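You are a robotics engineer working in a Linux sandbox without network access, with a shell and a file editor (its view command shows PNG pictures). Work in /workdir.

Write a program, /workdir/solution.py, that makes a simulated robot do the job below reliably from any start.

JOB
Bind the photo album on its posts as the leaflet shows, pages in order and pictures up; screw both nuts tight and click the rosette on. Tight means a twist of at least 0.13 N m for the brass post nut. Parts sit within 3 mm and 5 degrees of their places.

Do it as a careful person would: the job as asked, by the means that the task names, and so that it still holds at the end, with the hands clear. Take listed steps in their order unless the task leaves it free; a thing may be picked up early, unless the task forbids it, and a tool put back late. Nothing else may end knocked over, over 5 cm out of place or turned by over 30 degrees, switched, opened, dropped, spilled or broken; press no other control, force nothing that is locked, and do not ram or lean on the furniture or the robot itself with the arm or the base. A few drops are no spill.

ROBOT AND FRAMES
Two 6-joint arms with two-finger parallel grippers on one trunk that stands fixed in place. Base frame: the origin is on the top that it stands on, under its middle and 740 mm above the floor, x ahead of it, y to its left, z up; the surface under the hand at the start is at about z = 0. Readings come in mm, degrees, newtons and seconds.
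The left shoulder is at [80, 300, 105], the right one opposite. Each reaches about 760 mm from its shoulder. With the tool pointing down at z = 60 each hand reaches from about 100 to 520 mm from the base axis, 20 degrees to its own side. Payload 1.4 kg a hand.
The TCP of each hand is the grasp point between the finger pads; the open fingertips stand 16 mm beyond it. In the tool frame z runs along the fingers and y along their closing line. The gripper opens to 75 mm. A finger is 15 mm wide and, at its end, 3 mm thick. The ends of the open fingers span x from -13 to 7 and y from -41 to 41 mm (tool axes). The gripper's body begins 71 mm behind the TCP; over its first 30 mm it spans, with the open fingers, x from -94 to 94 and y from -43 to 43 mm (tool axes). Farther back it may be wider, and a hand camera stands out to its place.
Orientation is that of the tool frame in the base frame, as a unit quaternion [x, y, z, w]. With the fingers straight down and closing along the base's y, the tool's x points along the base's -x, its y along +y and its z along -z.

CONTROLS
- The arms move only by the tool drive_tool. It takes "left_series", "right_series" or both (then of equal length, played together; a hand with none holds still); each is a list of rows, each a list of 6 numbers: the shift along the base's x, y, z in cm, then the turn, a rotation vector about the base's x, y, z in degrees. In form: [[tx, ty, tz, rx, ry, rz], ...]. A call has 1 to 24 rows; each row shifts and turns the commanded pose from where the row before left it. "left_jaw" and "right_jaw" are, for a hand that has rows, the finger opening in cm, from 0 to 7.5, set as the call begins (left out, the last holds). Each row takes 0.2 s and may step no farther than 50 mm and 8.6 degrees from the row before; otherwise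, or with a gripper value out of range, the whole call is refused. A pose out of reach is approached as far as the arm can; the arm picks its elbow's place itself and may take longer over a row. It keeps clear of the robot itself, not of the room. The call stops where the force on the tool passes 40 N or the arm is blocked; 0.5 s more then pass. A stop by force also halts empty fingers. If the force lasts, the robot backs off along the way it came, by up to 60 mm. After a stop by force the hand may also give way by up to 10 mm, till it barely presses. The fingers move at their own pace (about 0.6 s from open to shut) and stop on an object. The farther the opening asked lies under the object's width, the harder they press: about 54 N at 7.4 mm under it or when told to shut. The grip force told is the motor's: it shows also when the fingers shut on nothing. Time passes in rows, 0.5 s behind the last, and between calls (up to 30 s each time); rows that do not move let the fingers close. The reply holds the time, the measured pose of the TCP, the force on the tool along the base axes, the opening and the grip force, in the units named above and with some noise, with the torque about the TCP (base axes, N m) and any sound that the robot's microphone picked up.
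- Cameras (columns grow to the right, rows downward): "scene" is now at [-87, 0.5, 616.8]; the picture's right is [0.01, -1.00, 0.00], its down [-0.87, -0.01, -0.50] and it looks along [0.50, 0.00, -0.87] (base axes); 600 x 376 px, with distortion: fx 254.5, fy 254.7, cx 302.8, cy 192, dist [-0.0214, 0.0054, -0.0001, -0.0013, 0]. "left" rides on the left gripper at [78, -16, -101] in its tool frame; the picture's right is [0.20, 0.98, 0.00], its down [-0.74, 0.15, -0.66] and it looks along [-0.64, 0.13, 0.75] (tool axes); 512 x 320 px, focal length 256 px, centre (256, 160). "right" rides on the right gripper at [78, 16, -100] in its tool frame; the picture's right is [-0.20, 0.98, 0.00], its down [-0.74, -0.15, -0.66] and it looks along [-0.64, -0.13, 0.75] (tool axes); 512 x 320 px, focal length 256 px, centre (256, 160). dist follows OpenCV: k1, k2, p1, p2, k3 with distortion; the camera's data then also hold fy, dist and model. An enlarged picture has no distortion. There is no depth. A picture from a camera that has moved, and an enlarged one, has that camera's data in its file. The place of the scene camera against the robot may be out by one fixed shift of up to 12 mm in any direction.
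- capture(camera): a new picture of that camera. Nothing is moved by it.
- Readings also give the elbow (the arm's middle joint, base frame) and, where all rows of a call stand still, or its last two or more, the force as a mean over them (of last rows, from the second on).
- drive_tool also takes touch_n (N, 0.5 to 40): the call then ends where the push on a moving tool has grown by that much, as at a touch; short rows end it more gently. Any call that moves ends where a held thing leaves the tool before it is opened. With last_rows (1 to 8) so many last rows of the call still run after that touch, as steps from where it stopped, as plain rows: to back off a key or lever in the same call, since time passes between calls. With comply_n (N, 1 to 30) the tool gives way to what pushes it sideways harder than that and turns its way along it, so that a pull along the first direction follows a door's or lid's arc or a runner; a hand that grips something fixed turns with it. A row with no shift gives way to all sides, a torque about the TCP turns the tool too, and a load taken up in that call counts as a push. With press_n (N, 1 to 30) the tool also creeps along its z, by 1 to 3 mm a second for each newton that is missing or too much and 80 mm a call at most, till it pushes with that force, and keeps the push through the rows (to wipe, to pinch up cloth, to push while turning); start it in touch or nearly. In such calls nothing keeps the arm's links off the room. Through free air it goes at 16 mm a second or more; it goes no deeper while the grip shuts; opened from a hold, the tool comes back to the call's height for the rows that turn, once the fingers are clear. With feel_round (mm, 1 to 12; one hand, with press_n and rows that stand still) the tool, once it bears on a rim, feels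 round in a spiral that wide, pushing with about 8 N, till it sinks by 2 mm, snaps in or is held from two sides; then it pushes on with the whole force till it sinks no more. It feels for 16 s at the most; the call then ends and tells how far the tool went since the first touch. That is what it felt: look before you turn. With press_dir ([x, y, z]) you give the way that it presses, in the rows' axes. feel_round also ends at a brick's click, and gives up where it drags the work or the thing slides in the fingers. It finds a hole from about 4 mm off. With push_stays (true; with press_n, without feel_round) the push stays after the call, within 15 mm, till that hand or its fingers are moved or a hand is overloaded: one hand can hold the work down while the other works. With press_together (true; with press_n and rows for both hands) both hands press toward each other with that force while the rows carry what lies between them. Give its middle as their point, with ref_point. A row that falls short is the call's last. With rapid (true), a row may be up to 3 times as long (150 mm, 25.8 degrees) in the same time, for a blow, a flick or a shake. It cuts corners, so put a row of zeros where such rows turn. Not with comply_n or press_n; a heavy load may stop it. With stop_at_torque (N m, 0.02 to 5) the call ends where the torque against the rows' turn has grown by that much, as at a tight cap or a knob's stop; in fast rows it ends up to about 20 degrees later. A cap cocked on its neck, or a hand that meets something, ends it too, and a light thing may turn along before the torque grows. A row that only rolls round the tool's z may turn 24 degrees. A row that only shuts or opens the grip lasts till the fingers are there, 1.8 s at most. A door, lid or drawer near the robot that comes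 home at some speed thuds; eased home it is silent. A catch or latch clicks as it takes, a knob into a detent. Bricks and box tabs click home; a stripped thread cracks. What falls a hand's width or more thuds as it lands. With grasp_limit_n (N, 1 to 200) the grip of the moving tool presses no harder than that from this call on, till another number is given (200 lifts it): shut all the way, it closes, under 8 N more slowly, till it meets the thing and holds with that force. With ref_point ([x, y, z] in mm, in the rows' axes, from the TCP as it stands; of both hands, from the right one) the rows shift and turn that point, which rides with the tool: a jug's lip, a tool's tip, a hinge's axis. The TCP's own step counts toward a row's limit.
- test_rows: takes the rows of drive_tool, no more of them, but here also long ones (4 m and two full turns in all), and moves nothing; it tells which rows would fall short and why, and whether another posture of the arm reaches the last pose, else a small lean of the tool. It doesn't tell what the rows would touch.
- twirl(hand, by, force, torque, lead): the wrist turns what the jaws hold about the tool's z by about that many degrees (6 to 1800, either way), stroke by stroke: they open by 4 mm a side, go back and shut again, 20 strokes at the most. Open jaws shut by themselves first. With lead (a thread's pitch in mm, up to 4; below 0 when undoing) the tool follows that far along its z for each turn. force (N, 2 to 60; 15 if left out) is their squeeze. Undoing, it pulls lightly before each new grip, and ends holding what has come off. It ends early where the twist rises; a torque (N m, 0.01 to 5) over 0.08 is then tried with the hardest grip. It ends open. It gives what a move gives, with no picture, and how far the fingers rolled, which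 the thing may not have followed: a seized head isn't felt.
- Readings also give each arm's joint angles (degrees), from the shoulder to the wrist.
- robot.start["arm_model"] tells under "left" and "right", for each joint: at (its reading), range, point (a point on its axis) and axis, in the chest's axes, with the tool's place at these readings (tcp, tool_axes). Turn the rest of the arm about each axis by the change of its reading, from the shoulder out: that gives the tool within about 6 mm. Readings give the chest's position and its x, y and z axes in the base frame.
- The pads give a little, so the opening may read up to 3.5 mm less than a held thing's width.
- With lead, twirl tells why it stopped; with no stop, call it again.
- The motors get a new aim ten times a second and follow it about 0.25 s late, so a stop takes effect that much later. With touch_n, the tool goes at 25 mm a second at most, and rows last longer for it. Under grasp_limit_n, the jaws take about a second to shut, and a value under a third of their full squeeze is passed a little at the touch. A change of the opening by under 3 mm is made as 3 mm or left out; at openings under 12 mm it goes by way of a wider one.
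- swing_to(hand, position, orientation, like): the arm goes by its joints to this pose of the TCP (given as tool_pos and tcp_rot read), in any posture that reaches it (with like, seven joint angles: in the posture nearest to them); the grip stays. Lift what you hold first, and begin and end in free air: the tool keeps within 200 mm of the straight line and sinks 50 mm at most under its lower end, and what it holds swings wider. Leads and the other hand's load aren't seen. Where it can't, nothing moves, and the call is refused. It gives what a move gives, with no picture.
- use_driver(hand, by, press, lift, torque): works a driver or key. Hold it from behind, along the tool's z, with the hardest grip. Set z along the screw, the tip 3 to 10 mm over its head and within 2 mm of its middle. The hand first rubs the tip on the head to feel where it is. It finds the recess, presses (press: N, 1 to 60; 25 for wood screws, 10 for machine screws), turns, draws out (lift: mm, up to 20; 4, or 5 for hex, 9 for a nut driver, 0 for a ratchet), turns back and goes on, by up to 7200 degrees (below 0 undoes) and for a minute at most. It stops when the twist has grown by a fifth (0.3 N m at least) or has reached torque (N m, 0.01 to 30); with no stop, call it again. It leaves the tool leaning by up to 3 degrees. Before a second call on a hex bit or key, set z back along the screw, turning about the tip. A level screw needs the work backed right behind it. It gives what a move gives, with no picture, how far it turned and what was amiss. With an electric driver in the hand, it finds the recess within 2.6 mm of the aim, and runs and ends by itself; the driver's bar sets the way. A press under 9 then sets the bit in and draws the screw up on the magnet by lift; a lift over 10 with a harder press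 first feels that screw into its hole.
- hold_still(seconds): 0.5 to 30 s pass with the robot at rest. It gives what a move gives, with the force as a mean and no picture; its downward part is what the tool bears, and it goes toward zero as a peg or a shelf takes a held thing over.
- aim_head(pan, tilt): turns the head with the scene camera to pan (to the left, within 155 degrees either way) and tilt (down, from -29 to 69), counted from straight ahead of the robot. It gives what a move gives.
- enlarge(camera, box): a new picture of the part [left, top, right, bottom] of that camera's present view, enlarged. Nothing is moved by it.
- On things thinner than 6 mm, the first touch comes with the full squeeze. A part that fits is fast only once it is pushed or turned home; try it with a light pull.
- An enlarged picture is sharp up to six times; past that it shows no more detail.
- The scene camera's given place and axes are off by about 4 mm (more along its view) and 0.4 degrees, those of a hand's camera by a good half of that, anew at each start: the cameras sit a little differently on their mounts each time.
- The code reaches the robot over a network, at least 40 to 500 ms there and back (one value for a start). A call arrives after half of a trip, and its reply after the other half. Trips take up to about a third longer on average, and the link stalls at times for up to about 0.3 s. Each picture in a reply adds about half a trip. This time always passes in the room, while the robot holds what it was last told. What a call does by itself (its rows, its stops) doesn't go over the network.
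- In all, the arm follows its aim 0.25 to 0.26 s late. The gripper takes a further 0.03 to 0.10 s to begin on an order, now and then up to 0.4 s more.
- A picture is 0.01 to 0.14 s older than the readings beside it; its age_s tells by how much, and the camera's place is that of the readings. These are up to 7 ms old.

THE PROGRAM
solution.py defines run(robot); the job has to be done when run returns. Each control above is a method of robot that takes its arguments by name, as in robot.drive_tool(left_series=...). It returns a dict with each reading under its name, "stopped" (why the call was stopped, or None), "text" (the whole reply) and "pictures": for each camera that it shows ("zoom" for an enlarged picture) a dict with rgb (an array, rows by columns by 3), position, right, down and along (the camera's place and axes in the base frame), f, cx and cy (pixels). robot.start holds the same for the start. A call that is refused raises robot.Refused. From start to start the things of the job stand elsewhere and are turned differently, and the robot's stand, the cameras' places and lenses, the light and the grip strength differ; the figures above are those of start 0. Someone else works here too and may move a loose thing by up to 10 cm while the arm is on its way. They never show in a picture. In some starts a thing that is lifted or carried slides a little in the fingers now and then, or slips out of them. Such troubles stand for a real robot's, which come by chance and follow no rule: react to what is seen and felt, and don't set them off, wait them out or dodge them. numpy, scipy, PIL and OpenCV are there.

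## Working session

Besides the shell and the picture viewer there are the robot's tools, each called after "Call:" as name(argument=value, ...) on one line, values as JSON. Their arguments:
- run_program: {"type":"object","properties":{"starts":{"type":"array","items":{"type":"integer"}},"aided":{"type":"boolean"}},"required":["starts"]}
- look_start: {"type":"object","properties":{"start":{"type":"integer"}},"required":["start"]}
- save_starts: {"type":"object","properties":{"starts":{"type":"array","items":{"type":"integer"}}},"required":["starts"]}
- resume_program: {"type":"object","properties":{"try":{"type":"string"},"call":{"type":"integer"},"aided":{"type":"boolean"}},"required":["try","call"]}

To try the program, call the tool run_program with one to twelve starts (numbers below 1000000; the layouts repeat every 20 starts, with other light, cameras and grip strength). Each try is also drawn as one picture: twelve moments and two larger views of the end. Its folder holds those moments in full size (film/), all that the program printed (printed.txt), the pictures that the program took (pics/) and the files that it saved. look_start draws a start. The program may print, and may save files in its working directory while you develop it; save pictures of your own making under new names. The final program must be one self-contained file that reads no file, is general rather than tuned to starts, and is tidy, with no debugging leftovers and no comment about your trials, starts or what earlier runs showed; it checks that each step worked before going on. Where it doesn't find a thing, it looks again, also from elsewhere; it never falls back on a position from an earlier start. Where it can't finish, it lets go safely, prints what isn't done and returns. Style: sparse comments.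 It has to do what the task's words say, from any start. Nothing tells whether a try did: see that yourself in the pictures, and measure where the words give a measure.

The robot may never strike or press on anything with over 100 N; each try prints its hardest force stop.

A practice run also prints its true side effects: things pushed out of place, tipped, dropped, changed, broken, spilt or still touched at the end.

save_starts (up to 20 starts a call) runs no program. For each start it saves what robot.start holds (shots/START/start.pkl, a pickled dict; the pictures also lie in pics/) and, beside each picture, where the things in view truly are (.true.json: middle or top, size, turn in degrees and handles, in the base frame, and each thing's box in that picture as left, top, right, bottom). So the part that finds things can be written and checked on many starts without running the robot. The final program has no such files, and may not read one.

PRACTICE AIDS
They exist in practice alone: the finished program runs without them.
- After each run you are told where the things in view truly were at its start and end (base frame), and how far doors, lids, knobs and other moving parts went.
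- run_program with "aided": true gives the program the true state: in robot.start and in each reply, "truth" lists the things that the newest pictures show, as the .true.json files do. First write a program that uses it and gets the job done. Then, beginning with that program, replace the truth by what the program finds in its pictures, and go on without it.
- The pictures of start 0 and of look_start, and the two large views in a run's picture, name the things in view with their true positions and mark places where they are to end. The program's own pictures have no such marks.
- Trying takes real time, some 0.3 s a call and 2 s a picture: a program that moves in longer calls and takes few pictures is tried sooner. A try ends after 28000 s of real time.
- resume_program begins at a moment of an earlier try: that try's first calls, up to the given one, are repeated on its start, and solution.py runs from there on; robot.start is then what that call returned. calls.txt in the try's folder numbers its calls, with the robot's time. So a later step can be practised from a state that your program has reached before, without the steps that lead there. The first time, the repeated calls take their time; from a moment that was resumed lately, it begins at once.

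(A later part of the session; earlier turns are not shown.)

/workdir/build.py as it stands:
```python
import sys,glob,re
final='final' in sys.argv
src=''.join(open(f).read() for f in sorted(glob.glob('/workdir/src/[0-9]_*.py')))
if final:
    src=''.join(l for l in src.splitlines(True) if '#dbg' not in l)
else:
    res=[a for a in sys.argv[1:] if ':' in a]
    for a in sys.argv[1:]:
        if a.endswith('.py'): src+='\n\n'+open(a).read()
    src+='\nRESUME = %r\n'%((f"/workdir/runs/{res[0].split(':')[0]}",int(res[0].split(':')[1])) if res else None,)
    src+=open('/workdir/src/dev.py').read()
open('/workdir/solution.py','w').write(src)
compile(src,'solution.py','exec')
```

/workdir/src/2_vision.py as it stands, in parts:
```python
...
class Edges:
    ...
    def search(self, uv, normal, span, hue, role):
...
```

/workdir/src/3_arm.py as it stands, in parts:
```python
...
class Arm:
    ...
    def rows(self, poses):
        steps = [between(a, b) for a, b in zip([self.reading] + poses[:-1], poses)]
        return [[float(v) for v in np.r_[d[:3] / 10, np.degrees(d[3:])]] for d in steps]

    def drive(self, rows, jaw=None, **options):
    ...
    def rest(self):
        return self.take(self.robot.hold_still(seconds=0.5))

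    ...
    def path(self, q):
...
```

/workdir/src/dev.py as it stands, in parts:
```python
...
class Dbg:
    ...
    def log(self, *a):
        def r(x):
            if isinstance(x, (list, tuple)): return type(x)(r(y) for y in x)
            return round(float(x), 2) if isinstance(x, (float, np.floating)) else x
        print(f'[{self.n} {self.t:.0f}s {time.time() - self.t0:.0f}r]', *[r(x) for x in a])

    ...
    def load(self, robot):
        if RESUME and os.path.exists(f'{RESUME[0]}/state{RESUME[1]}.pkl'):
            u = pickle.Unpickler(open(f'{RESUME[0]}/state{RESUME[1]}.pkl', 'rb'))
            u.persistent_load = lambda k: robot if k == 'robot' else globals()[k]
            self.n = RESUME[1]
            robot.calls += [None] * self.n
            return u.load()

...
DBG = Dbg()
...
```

```bash
cd /workdir && cat > /tmp/e16.py <<'E'
def run(robot):
    job = DBG.load(robot)
    arm=job.arms[1]
    arm.rest()
    for q in [(-20,-15,112,66,90,0)]+[(a,b,c,80,64,-58) for a in (20,24,27.5,31,35,45) for b,c in ((42,50),(52,30))]+[(27.5,42,50,80,64,-58),(27.5,52,30,80,64,-65),(27.5,52,30,80,64,-50),(27.5,52,30,80,70,-58),(27.5,52,30,80,80,-58)]:
        r=arm.drive(arm.rows(arm.path(np.radians(q))))
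        DBG.log(q,np.degrees(arm.q)-q,arm.reading[:3,3],r['right_force'],r['right_torque'],(r['stopped'] or '')[:9])
E
python3 build.py 033_start26:219 /tmp/e16.py
```

```text
(no output)
```

Call:
resume_program(try="033_start26", call=219)

```text
start 26: the program ran to its end; ended at 231 s after 19 calls; force stops 0; side effects: none; picture: runs/037_start26/film.png
truly, at the start (base frame, mm): blue album page middle [341.0, 382.0, 23.0], turned -90.0 degrees; brown spacer strip middle [255.0, -8.0, 21.0], turned -90.0 degrees; yellow album page middle [515.0, -8.0, 23.0], turned -90.0 degrees; brown spacer strip middle [305.0, -8.0, 21.0], turned -90.0 degrees; pink album page middle [515.0, 382.0, 23.0], turned -90.0 degrees; brown spacer strip middle [355.0, -8.0, 21.0], turned -90.0 degrees; green album page middle [254.0, 382.0, 23.0], turned -90.0 degrees; brown spacer strip middle [455.0, 187.0, 21.0], turned -90.0 degrees; orange album page middle [428.0, -8.0, 23.0], turned -90.0 degrees; brown spacer strip middle [505.0, 187.0, 21.0], turned -90.0 degrees; teal front cover middle [428.0, 382.0, 24.0], turned -90.0 degrees; brass post nut middle [91.0, 82.0, 7.0], turned 12.0 degrees; brass post nut middle [239.0, 256.0, 16.0], turned 104.0 degrees; red rosette stud middle [175.0, 58.0, 6.0], turned 102.0 degrees; letter w block middle [418.0, -257.0, 21.0], turned -91.0 degrees; letter t block middle [344.0, -257.0, 21.0], turned -87.0 degrees
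truly, at the end (base frame, mm): blue album page middle [350.0, 188.0, 18.0], turned -90.0 degrees; brown spacer strip middle [369.0, 188.0, 19.0], turned -90.0 degrees; yellow album page middle [515.0, -8.0, 23.0], turned -90.0 degrees; brown spacer strip middle [305.0, -8.0, 21.0], turned -90.0 degrees; pink album page middle [515.0, 382.0, 23.0], turned -90.0 degrees; brown spacer strip middle [355.0, -8.0, 21.0], turned -90.0 degrees; green album page middle [254.0, 382.0, 23.0], turned -90.0 degrees; brown spacer strip middle [455.0, 187.0, 21.0], turned -90.0 degrees; orange album page middle [428.0, -8.0, 23.0], turned -90.0 degrees; brown spacer strip middle [505.0, 187.0, 21.0], turned -90.0 degrees; teal front cover middle [428.0, 382.0, 24.0], turned -90.0 degrees; brass post nut middle [91.0, 82.0, 7.0], turned 12.0 degrees; brass post nut middle [239.0, 256.0, 16.0], turned 104.0 degrees; red rosette stud middle [175.0, 58.0, 6.0], turned 102.0 degrees; letter e block middle [418.0, -182.0, 21.0], turned -93.0 degrees; red ribbon spool middle [254.0, 539.0, 32.0], turned 0.0 degrees
3.0 degrees)'}
[238 231s 17r] (27.5, 52, 30, 80, 80, -58) [-0.3 -1.7  3.2 -3.3 -3.   1.8] [520.9 -60.9 123.2] [-9.2, -4.9, -7.1] [0.57, -1.11, 0.04] 
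 real 16s
```

```bash
cd /workdir && grep -v "42, 50" runs/037_start26/log.txt | cut -c1-160
```

```text
[221 206s 2r] (-20, -15, 112, 66, 90, 0) [-0.1  0.   0.  -0.3  0.1 -0.1] [ 277.3 -380.   147.2] [1.1, 1.3, -2.1] [-0.04, 0.0, 0.0] 
[223 211s 5r] (20, 52, 30, 80, 64, -58) [ 0.  -1.5  2.  -4.3  0.  -0.1] [540.8 -83.1 133.5] [-1.6, 0.3, -0.3] [0.1, -0.41, -0.06] 
[225 214s 6r] (24, 52, 30, 80, 64, -58) [ 0.4  0.  -1.4 -5.1  0.1  0.2] [533.7 -42.3 138.5] [1.0, 1.1, -3.2] [0.4, -0.82, 0.06] 
[227 217s 8r] (27.5, 52, 30, 80, 64, -58) [-0.1 -1.8  1.5 -4.2  0.2 -0.2] [510.3 -23.2 138.4] [-8.9, -2.1, -6.5] [0.5, -0.92, -0.02] 
[229 220s 10r] (31, 52, 30, 80, 64, -58) [ 0.1 -0.6 -0.9 -4.   0.1  0.1] [495.7   8.  140. ] [-7.9, -3.7, -7.6] [0.6, -1.12, 0.03] 
[231 222s 12r]    reply right None {'right hand out of reach, approached as far as the arm can': 'row 3 (row 3: joint 4 at its end (1 is at the shoulder); short
[231 222s 12r] (35, 52, 30, 80, 64, -58) [ 0.3 -6.  12.6 -0.6 -0.1  0.5] [428.6   9.9 115.1] [1.4, 2.2, -2.0] [0.51, -0.69, -0.01] 
[233 225s 13r] (45, 52, 30, 80, 64, -58) [ 0.2  0.1 -2.6 -4.3  0.3  0.1] [411.6 108.9 142.8] [-3.3, -2.1, -2.7] [0.88, -0.8, 0.02] 
[234 226s 14r]    reply right None {'right hand out of reach, approached as far as the arm can': 'row 4 (row 4: joint 4 at its end (1 is at the shoulder); short
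[235 228s 15r] (27.5, 52, 30, 80, 64, -65) [-0.1 -1.4  2.2 -3.9  0.7  0. ] [513.9 -26.  131. ] [0.8, 1.4, -5.8] [0.54, -1.02, 0.03] 
[236 229s 16r]    reply right None {'right hand out of reach, approached as far as the arm can': 'row 2 (row 2: joint 4 at its end (1 is at the shoulder); short
[236 229s 16r] (27.5, 52, 30, 80, 64, -50) [ -0.2  -2.6   3.3  -3.4   0.4 -13.3] [507.3 -27.9 134.5] [-9.6, -3.3, -7.3] [0.5, -1.01, 0.01] 
[237 230s 16r] (27.5, 52, 30, 80, 70, -58) [-0.4 -1.8  4.6 -2.9 -1.3  0.6] [505.5 -42.3 118.3] [0.2, 1.1, -3.5] [0.54, -0.96, 0.05] 
[238 231s 17r]    reply right None {'right hand out of reach, approached as far as the arm can': 'row 3 (row 3: joint 4 at its end (1 is at the shoulder); short
[238 231s 17r] (27.5, 52, 30, 80, 80, -58) [-0.3 -1.7  3.2 -3.3 -3.   1.8] [520.9 -60.9 123.2] [-9.2, -4.9, -7.1] [0.57, -1.11, 0.04] 
```

```bash
cd /workdir && grep "42, 50" runs/037_start26/log.txt | cut -c1-150; python3 - <<'E'
import numpy as np,re
np.set_printoptions(suppress=True,precision=2,linewidth=200)
r=np.load('/tmp/rows.npy')
for s in np.unique(r[:,0]):
    L=[l for l in open(f'/workdir/runs/033_start{int(s)}/log.txt') if ' errors ' in l]
    out=[]
    for side in (0,1):
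        m=r[(r[:,0]==s)&(r[:,2]==side)]
        x=m[m[:,6].argmax()]
        e=[float(v) for v in re.search(r'errors \w+ \[(.*?)\]',L[side]).group(1).split()]
        out.append(f'j5max {x[6]:.1f} j4 {x[5]:.0f} j6 {x[7]:.0f} tq {x[9]:.2f} err {e[3]:5.2f}')
    print(int(s),' || '.join(out))
E
```

```text
[222 210s 4r] (20, 42, 50, 80, 64, -58) [ 0.1  0.2 -1.1  0.   0.3  1. ] [ 476.  -106.4  115.6] [-2.9, -0.9, -1.8] [-0.02, -0.1, -0.04] 
[224 212s 5r] (24, 42, 50, 80, 64, -58) [-0.2  1.4 -0.1  0.3 -0.3 -0.3] [458.6 -80.5 101.9] [6.1, 1.5, 0.3] [0.11, -0.34, -0.05] 
[226 215s 7r] (27.5, 42, 50, 80, 64, -58) [0.3 0.7 2.2 0.8 0.  0.4] [433.3 -58.4  97.2] [1.8, 0.7, -1.5] [0.29, -0.61, 0.05] 
[228 218s 9r] (31, 42, 50, 80, 64, -58) [ 0.   0.3  2.1  0.9 -0.1  0.1] [419.1 -37.4 100.8] [3.8, 2.4, -1.3] [0.36, -0.62, 0.02] 
[230 221s 11r] (35, 42, 50, 80, 64, -58) [ 0.6  0.1  4.4  0.9 -0.2  0.7] [389.5 -14.4  92.5] [3.7, 3.1, -1.4] [0.45, -0.65, 0.04] 
[232 224s 12r] (45, 42, 50, 80, 64, -58) [ 0.7  0.1  0.5  1.  -0.1  1.1] [343.3  47.9 109.1] [2.1, 3.7, -1.3] [0.5, -0.43, 0.02] 
[234 226s 14r] (27.5, 42, 50, 80, 64, -58) [ 5.4  3.9 -5.1 -0.2  0.1 -1.4] [436.1 -11.3 104.1] [2.8, 3.0, -1.9] [0.47, -0.67, -0.04] 
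20 j5max 87.6 j4 67 j6 82 tq 0.04 err -2.58 || j5max 88.4 j4 24 j6 80 tq 0.06 err -0.84
23 j5max 85.1 j4 104 j6 65 tq 0.07 err  1.10 || j5max 84.5 j4 39 j6 71 tq 0.07 err -1.12
24 j5max 83.6 j4 50 j6 90 tq 0.02 err  1.56 || j5max 83.7 j4 74 j6 92 tq 0.06 err -1.45
26 j5max 85.1 j4 102 j6 67 tq 0.00 err -2.46 || j5max 81.4 j4 64 j6 91 tq 0.05 err  4.27
28 j5max 85.4 j4 55 j6 90 tq 0.03 err -1.30 || j5max 82.6 j4 68 j6 87 tq 0.04 err  0.03
30 j5max 87.5 j4 87 j6 65 tq 0.02 err -2.31 || j5max 82.5 j4 70 j6 87 tq 0.02 err -1.25
31 j5max 84.5 j4 56 j6 90 tq 0.01 err -1.13 || j5max 84.2 j4 57 j6 86 tq 0.04 err  2.66
33 j5max 85.9 j4 46 j6 87 tq 0.07 err  1.23 || j5max 85.4 j4 36 j6 72 tq 0.03 err -0.35
34 j5max 84.9 j4 47 j6 89 tq 0.02 err  2.22 || j5max 84.1 j4 66 j6 93 tq 0.02 err  0.82
37 j5max 84.9 j4 48 j6 90 tq 0.02 err  1.41 || j5max 83.1 j4 41 j6 72 tq 0.05 err -0.18
38 j5max 85.5 j4 48 j6 88 tq 0.02 err  0.97 || j5max 82.5 j4 68 j6 88 tq 0.08 err -1.04
39 j5max 83.0 j4 46 j6 89 tq 0.02 err  4.50 || j5max 83.4 j4 70 j6 87 tq 0.01 err -0.21
```

```bash
cd /workdir && grep -h "hanging" runs/033_start34/log.txt | sed -n '1,14p' | cut -c1-120; echo; grep -h "hanging" runs/033_start{23,24,28,31,33,37,38,39}/log.txt | grep -v "hanging 0.0" | cut -c1-120 | head; echo; grep -h "hanging 0.0" runs/033_start{23,24,28,31,33,37,38,39}/log.txt | sed 's/.*\] \[(/(/' | tr -d '\n' | cut -c1-2500; echo; grep -h "confirm blue\|green\|locate left" runs/033_start30/log.txt | cut -c1-140 | sed -n '1,6p;38,52p'
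```

```text
[108 123s 132r] hanging 0.0 [-0.2   0.12  0.53  0.14  0.07 -0.01] [(446, 0.97), (256, 0.83)]
[152 172s 197r] hanging 0.0 [-1.33 -0.63 -0.27  0.02 -1.21 -0.25] [(193, 0.84), (75, 0.49)]
[200 219s 255r] hanging 0.0 [ 0.47  0.4   0.1  -0.05 -0.31  0.35] [(449, 0.97), (309, 0.86)]
[252 276s 332r] hanging 0.0 [ 0.15 -0.47  0.3  -0.07  3.96  0.2 ] [(204, 0.89), (96, 0.64)]
[294 315s 387r] hanging 0.0 [ 0.85 -0.62  0.4   0.05 -0.07 -0.03] [(453, 0.97), (262, 0.84)]
[352 374s 501r] hanging 0.0 [ 0.24 -0.13 -0.65 -0.47  0.64 -0.08] [(8, 0.03), (5, 0.03)]
[352 374s 501r] hanging 6.0 [-0.02 -0.06  8.23 -0.18 -0.4  -0.13] [(14, 0.06), (7, 0.05)]
[352 374s 501r] hanging 12.0 [-1.   -0.15 11.52 -1.81 -0.88  0.23] [(11, 0.05), (12, 0.08)]
[352 374s 501r] hanging 18.0 [ 2.37 -0.86 22.49 -0.03  1.98 -0.03] [(224, 0.95), (133, 0.9)]
[359 383s 511r] hanging 0.0 [ 0.31 -0.15 -0.76 -0.73  0.07 -0.08] [(7, 0.03), (4, 0.03)]
[359 383s 511r] hanging 6.0 [ 0.17 -0.14  7.92 -0.06 -0.31  0.05] [(17, 0.07), (3, 0.02)]
[359 383s 511r] hanging 12.0 [-1.06  0.08 11.43 -1.76 -0.72  0.25] [(12, 0.05), (12, 0.08)]
[359 383s 511r] hanging 18.0 [ 2.54 -0.87 22.41 -0.04  0.6  -0.03] [(223, 0.94), (131, 0.89)]
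[366 392s 520r] hanging 0.0 [ 0.21 -0.12 -0.7  -0.71  0.92 -0.04] [(12, 0.05), (0, 0.0)]

[360 421s 593r] hanging 6.0 [ 0.46 -0.26  5.25 -0.27  0.92  0.14] [(9, 0.04), (17, 0.1)]
[360 421s 593r] hanging 12.0 [ 0.75  0.75 12.35  0.56  0.22 -0.19] [(7, 0.03), (15, 0.09)]
[360 421s 593r] hanging 18.0 [-0.13 -0.41 18.74 -0.2   1.83 -0.52] [(13, 0.06), (18, 0.11)]
[360 421s 593r] hanging 24.0 [-0.2   0.24 23.88  0.33  0.23 -0.08] [(28, 0.12), (26, 0.16)]
[360 421s 593r] hanging 30.0 [-0.49 -0.67 27.86 -0.54  0.5  -0.1 ] [(15, 0.07), (22, 0.13)]
[82 111s 96r] hanging 6.0 [-1.34  0.18 -0.86 -0.73 -0.01 -0.22] [(70, 0.15), (103, 0.33)]
[82 111s 96r] hanging 12.0 [ 0.14 -0.65 11.8   1.    0.68  0.02] [(7, 0.01), (4, 0.01)]
[82 111s 96r] hanging 18.0 [-0.13 -1.03 19.13  2.18 -2.76 -0.15] [(19, 0.04), (10, 0.03)]
[82 111s 96r] hanging 24.0 [-0.85 -1.15 20.69  0.94  0.02 -0.08] [(14, 0.03), (14, 0.04)]
[82 111s 97r] hanging 30.0 [-0.02 -0.21 28.57 -0.84  0.35  0.02] [(0, 0.0), (10, 0.03)]

(422, 0.96), (261, 0.83)](185, 0.84), (119, 0.79)](429, 0.97), (261, 0.84)](206, 0.93), (88, 0.58)](420, 0.95), (255, 0.83)](124, 0.56), (134, 0.9)](430, 0.96), (254, 0.83)](203, 0.91), (102, 0.68)](411, 0.91), (257, 0.83)](195, 0.87), (119, 0.81)](316, 0.79), (187, 0.7)](300, 0.76), (211, 0.77)](431, 0.97), (229, 0.73)](184, 0.83), (134, 0.8)](434, 0.97), (278, 0.82)](204, 0.92), (147, 0.89)](430, 0.96), (258, 0.84)](31, 0.14), (27, 0.16)](194, 0.87), (96, 0.58)](439, 0.97), (258, 0.84)](205, 0.91), (99, 0.67)](418, 0.92), (285, 0.84)](196, 0.87), (68, 0.46)](341, 0.85), (200, 0.72)](70, 0.15), (112, 0.36)](456, 0.97), (236, 0.76)](194, 0.84), (96, 0.64)](434, 0.91), (315, 0.87)](208, 0.89), (82, 0.55)](466, 0.97), (254, 0.83)](160, 0.68), (98, 0.66)](466, 0.96), (261, 0.85)](218, 0.92), (32, 0.22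)](402, 0.83), (310, 0.86)](212, 0.88), (78, 0.53)](336, 0.78), (177, 0.65)](395, 0.94), (250, 0.8)](175, 0.83), (116, 0.69)](410, 0.97), (254, 0.74)](158, 0.75), (147, 0.89)](395, 0.93), (253, 0.82)](182, 0.85), (131, 0.79)](411, 0.96), (256, 0.83)](196, 0.92), (98, 0.67)](392, 0.91), (290, 0.85)](188, 0.87), (84, 0.57)](351, 0.92), (208, 0.75)](465, 0.96), (247, 0.8)](196, 0.82), (93, 0.61)](81, 0.17), (66, 0.2)](77, 0.16), (60, 0.18)](470, 0.97), (291, 0.84)](217, 0.9), (97, 0.58)](471, 0.96), (255, 0.82)](200, 0.82), (107, 0.64)](478, 0.96), (255, 0.83)](221, 0.91), (133, 0.89)](464, 0.93), (252, 0.73)](208, 0.85), (79, 0.53)](380, 0.86), (193, 0.7)](397, 0.91), (243, 0.77)](135, 0.62), (134, 0.8)](412, 0.95), (291, 0.84)](199, 0.91), (97, 0.59)](423, 0.96), (256, 0.82)](196, 0.89), (136, 0.83)](421, 0.96), (258, 0.83)](200, 0.9), (110, 0.74)](402, 0.91), (278, 0.83)](185, 0.84), (109, 0.74)](338, 0.86), (214, 0.78)](346, 0.95), (260, 0.83)](144, 0.78), (98, 0.66)](342, 0.93), (213, 0.69)](170, 0.91), (133, 0.89)](353, 0.96), (252, 0.82)](168, 0.9), (132, 0.89)](358, 0.96), (260, 0.85)](166, 0.89), (131, 0.88)](165, 0.44), (94, 0.31)](342, 0.92), (260, 0.85)](140, 0.74), (83, 0.56)](166, 0.87), (90, 0.62)](274, 0.82), (227, 0.83)](415, 0.93), (222, 0.71)](184, 0.83), (117, 0.77)](421, 0.93), (313, 0.86)](204, 0.92), (134, 0.9)](435, 0.96), (247, 0.8)](158, 0.71), (95, 0.63)](441, 0.97), (257, 0.83)](202, 0.9), (130, 0.87)](438, 0.95), (256, 0.83)](192, 0.85), (117, 0.8)](380, 0.93), (163, 0.59)]

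[11 10s 9r] confirm blue [340.95 477.08  16.37] 0.03 (218, 0.53) [1.0, 0.0]
[12 10s 9r] confirm blue [386.43 498.21  20.19] 165.5 (21, 0.06) [0.0, 0.0]
[13 10s 11r] confirm green [252.66 475.95  17.91] -0.01 (122, 0.28) [1.0, 0.0]
[14 10s 11r] confirm green [204.55 427.76  19.99] -89.94 (53, 0.13) [0.0, 0.35]
[31 29s 34r] locate left 9 (424, 0.79)
[33 31s 36r] locate left 0 (529, 0.79)
[310 316s 385r] locate left 0 (210, 0.99)
[312 318s 386r] locate left 0 (260, 0.98)
[352 354s 458r] grips green left -8.39 [ 0.   -1.75 12.5 ] -90.0 0.0 75
[355 361s 462r] locate left 0 (83, 0.89)
[355 361s 462r] locate left 4 (84, 0.91)
[356 361s 462r] refind green [ 0.18  0.34 -0.11  0.05  0.22  0.03] (162, 0.7) [0.79, 1.0]
[356 361s 462r] grips green left -8.39 [ 0.   -1.75 12.5 ] -90.0 0.0 75
[358 363s 464r] locate left 0 (72, 0.89)
[358 363s 464r] locate left 4 (67, 0.83)
[359 363s 464r] refind green [-0.13 -0.15  0.22 -0.08 -0.   -0.06] (136, 0.66) [1.0]
[361 365s 466r] locate left 0 (14, 0.74)
[361 365s 466r] locate left 4 (12, 0.35)
[362 365s 466r] refind green [ 0.8   0.94 -1.4   0.1  -0.2   0.07] (77, 0.28) [0.9, 1.0]
Trouble with the green part: the green part has moved.
<run_path>.Trouble: the green part has moved
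```

```bash
cd /workdir && for s in 23 24 26 33 37; do echo "== $s"; grep -E " miss \[.*\] [0-9.]+ \[|^Trouble|gripped" runs/033_start$s/log.txt | grep -v "cam \|track" | grep -B12 -m1 "does not go on" | sed 's/ [0-9]*s [0-9]*r//' | cut -c1-100; done
```

```text
== 23
[127] miss [-0.74  0.12 -2.35 -0.24  0.12 -2.83] 0.34 [3.7 4.3 1.4]
[130] miss [-0.88 -0.3  -7.73 -0.94 -0.3  -7.98] 0.19 [3.2 3.5 1.6]
[152] gripped yellow 55.1 [-1.  -0.9  0.8]
[161] miss [-1.82  1.84 17.35 -1.31  1.84 17.35] 0.84 [-4.  -4.3 -2.2]
[164] miss [ 0.28 -0.83  1.07  0.49 -0.84  0.35] 0.41 [-3.6 -3.8 -2.1]
[167] miss [-0.83 -1.36 -7.1  -0.73 -1.36 -7.48] 0.22 [ 3.1  4.9 -0.2]
[188] gripped spacer 14.9 [0.7 0.  0.3]
[197] miss [-8.1   4.39 21.78 -1.28  4.05 17.19] 3.97 [-3.9 -5.3 -1.1]
[200] miss [-1.62  1.55  3.33 -4.16  1.47  0.26] 1.78 [2.9 5.  8.9]
[203] miss [ 3.4   1.03 -0.4  -0.43  0.96  0.34] 0.47 [1.3 3.  4.5]
[206] miss [ 1.5  -1.33 -2.95  0.63 -1.34 -3.06] 0.34 [2.7 2.8 1. ]
[209] miss [ 1.06 -1.5   0.19  1.23 -1.5  -0.26] 0.51 [ 0.   0.  -1.4]
Trouble with the spacer part: the spacer part does not go on the posts.
== 24
[237] gripped pink 55.1 [-0.4  0.2 -2. ]
[246] miss [-1.46 -3.97 14.89 -1.4  -3.97 14.1 ] 0.46 [-4.   2.  -1.2]
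[249] miss [-1.63 -0.69  2.17 -2.08 -0.69  2.18] 0.1 [ 0.6 -1.2  1. ]
[252] miss [ 1.66 -0.71  2.08  0.83 -0.72  2.08] 0.11 [-2.6  1.8 -1.3]
[255] miss [0.9  0.3  0.74 0.85 0.3  1.06] 0.23 [ 2.  -3.3  0.5]
[258] miss [ 0.69  0.62 -2.29  0.67  0.62 -2.06] 0.2 [ 0.9 -0.5  1.4]
[261] miss [ 0.45  0.93 -8.96  0.61  0.93 -8.83] 0.07 [ 2.  -2.5  0.3]
[288] gripped spacer 15.0 [-0.4 -0.3 -1. ]
[297] miss [-3.26  0.36 18.28  0.67  0.27 16.29] 1.81 [-5.2 -3.1 -1.6]
[300] miss [ 1.64 -0.18 -0.19  0.09 -0.2   1.05] 1.51 [3.  4.3 4.7]
[303] miss [ 1.73 -0.23 -0.19  0.34 -0.24  0.29] 0.57 [4.2 4.3 2.3]
[306] miss [ 1.58 -0.18 -0.1   0.83 -0.18 -0.5 ] 0.49 [4.2 3.7 0.7]
Trouble with the spacer part: the spacer part does not go on the posts.
== 26
[116] gripped spacer 15.1 [1.2 0.2 0.9]
[128] miss [-1.45 -0.47 12.68 -0.13 -0.48 12.36] 0.35 [-2.1  0.8 -0.4]
[131] miss [-1.35  1.4   0.47 -0.72  1.39  1.31] 0.84 [-1.6  1.5 -0.8]
[134] miss [-0.23  0.96  0.69  0.28  0.95  1.19] 0.51 [ 1.4 -1.2  0.3]
[137] miss [ 0.44  1.18 -2.29  0.67  1.18 -2.43] 0.49 [ 3.3 -1.7  0.3]
[140] miss [1.89 0.51 3.3  1.24 0.51 2.96] 0.63 [ 1.6 -0.9  1.1]
[143] miss [ 0.19  0.08  2.29 -0.14  0.08  2.54] 0.42 [-3.1  1.7 -1. ]
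[146] miss [-1.06  0.59 -2.91 -1.09  0.59 -2.98] 0.36 [ 3.  -1.4  5.1]
[149] miss [-0.94  0.72 -3.16 -0.91  0.72 -3.18] 0.72 [ 1.7 -1.6 13.9]
[152] miss [-0.68  0.95 -3.31 -0.68  0.95 -3.3 ] 0.65 [-1.7 -2.6 19.3]
[155] miss [-0.65  0.82 -3.2  -1.32  0.82 -2.45] 1.63 [-2.  -3.4 24.8]
[158] miss [-0.2   1.35 -3.34 -0.28  1.35 -3.4 ] 0.35 [-3.3 -3.  17.5]
Trouble with the spacer part: the spacer part does not go on the posts.
== 33
[168] miss [-2.82  0.05 17.31 -3.06  0.05 17.62] 0.76 [-3.  -4.3 -2.4]
[171] miss [-1.   -2.47  2.08 -0.34 -2.47  1.32] 0.49 [-1.4 -0.9  0.2]
[174] miss [ 0.86  1.71 -0.22  1.06  1.71  0.13] 0.2 [3.7 4.  3.6]
[177] miss [ 0.34 -0.41  0.86  0.66 -0.41  0.99] 0.1 [0.9 1.6 0.6]
[180] miss [-0.45 -1.29 -2.71 -0.25 -1.29 -2.63] 0.08 [-0.7 -2.2 -1.5]
[183] miss [1.3  0.92 3.98 1.48 0.91 4.53] 0.32 [-4.1 -4.1 -1.5]
[186] miss [-0.4  -1.1   1.35 -0.49 -1.1   1.03] 0.34 [-2.  -1.9 -1.2]
[189] miss [ 0.09 -0.26  1.21 -0.09 -0.26  1.21] 0.01 [-1.2 -1.9 -0.7]
[192] miss [-0.45 -0.91 -2.77 -0.58 -0.91 -3.13] 0.22 [1.6 1.4 0. ]
[195] miss [ 0.25  0.04 -6.56  0.1   0.03 -6.77] 0.12 [-0.6 -1.   0.1]
Trouble with the yellow part: a pose is out of reach.
[235] gripped spacer 15.0 [ 1.  -0.2  1.1]
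Trouble with the spacer part: the spacer part does not go on the posts.
== 37
[63] gripped blue 54.9 [-0.3 -0.7  0.6]
[72] miss [-1.94 -2.24 14.15 -1.79 -2.25 15.43] 1.58 [-2.9  2.4 -1.3]
[75] miss [ 0.01  1.42  2.09 -0.77  1.4   3.62] 0.88 [-2.4  1.7 -0.4]
[78] miss [-0.15  0.81  0.01 -0.51  0.81  0.52] 0.31 [ 2.2 -2.   0.7]
[81] miss [ 0.17 -0.28 -2.2   0.22 -0.28 -2.64] 0.27 [ 0.3 -0.6  0.6]
[84] miss [-0.04 -0.18 -6.44  0.03 -0.18 -6.72] 0.17 [ 0.3 -1.2  0.7]
[108] gripped spacer 15.0 [-0.8  0.   0.6]
[117] miss [-5.46  4.91 18.7  -0.81  4.76 16.01] 3.21 [-4.5 -3.8 -0.8]
[120] miss [ 1.16  2.13 -0.45 -3.52  2.02  0.34] 1.51 [2.5 4.2 5.3]
[123] miss [ 2.01 -1.2  -0.47  0.34 -1.22 -0.9 ] 0.3 [-2.5 -1.7 -1.5]
[126] miss [ 1.5  -1.61  0.09  1.41 -1.61 -0.35] 0.72 [ 2.6  0.6 -0.5]
Trouble with the spacer part: the spacer part does not go on the posts.
```

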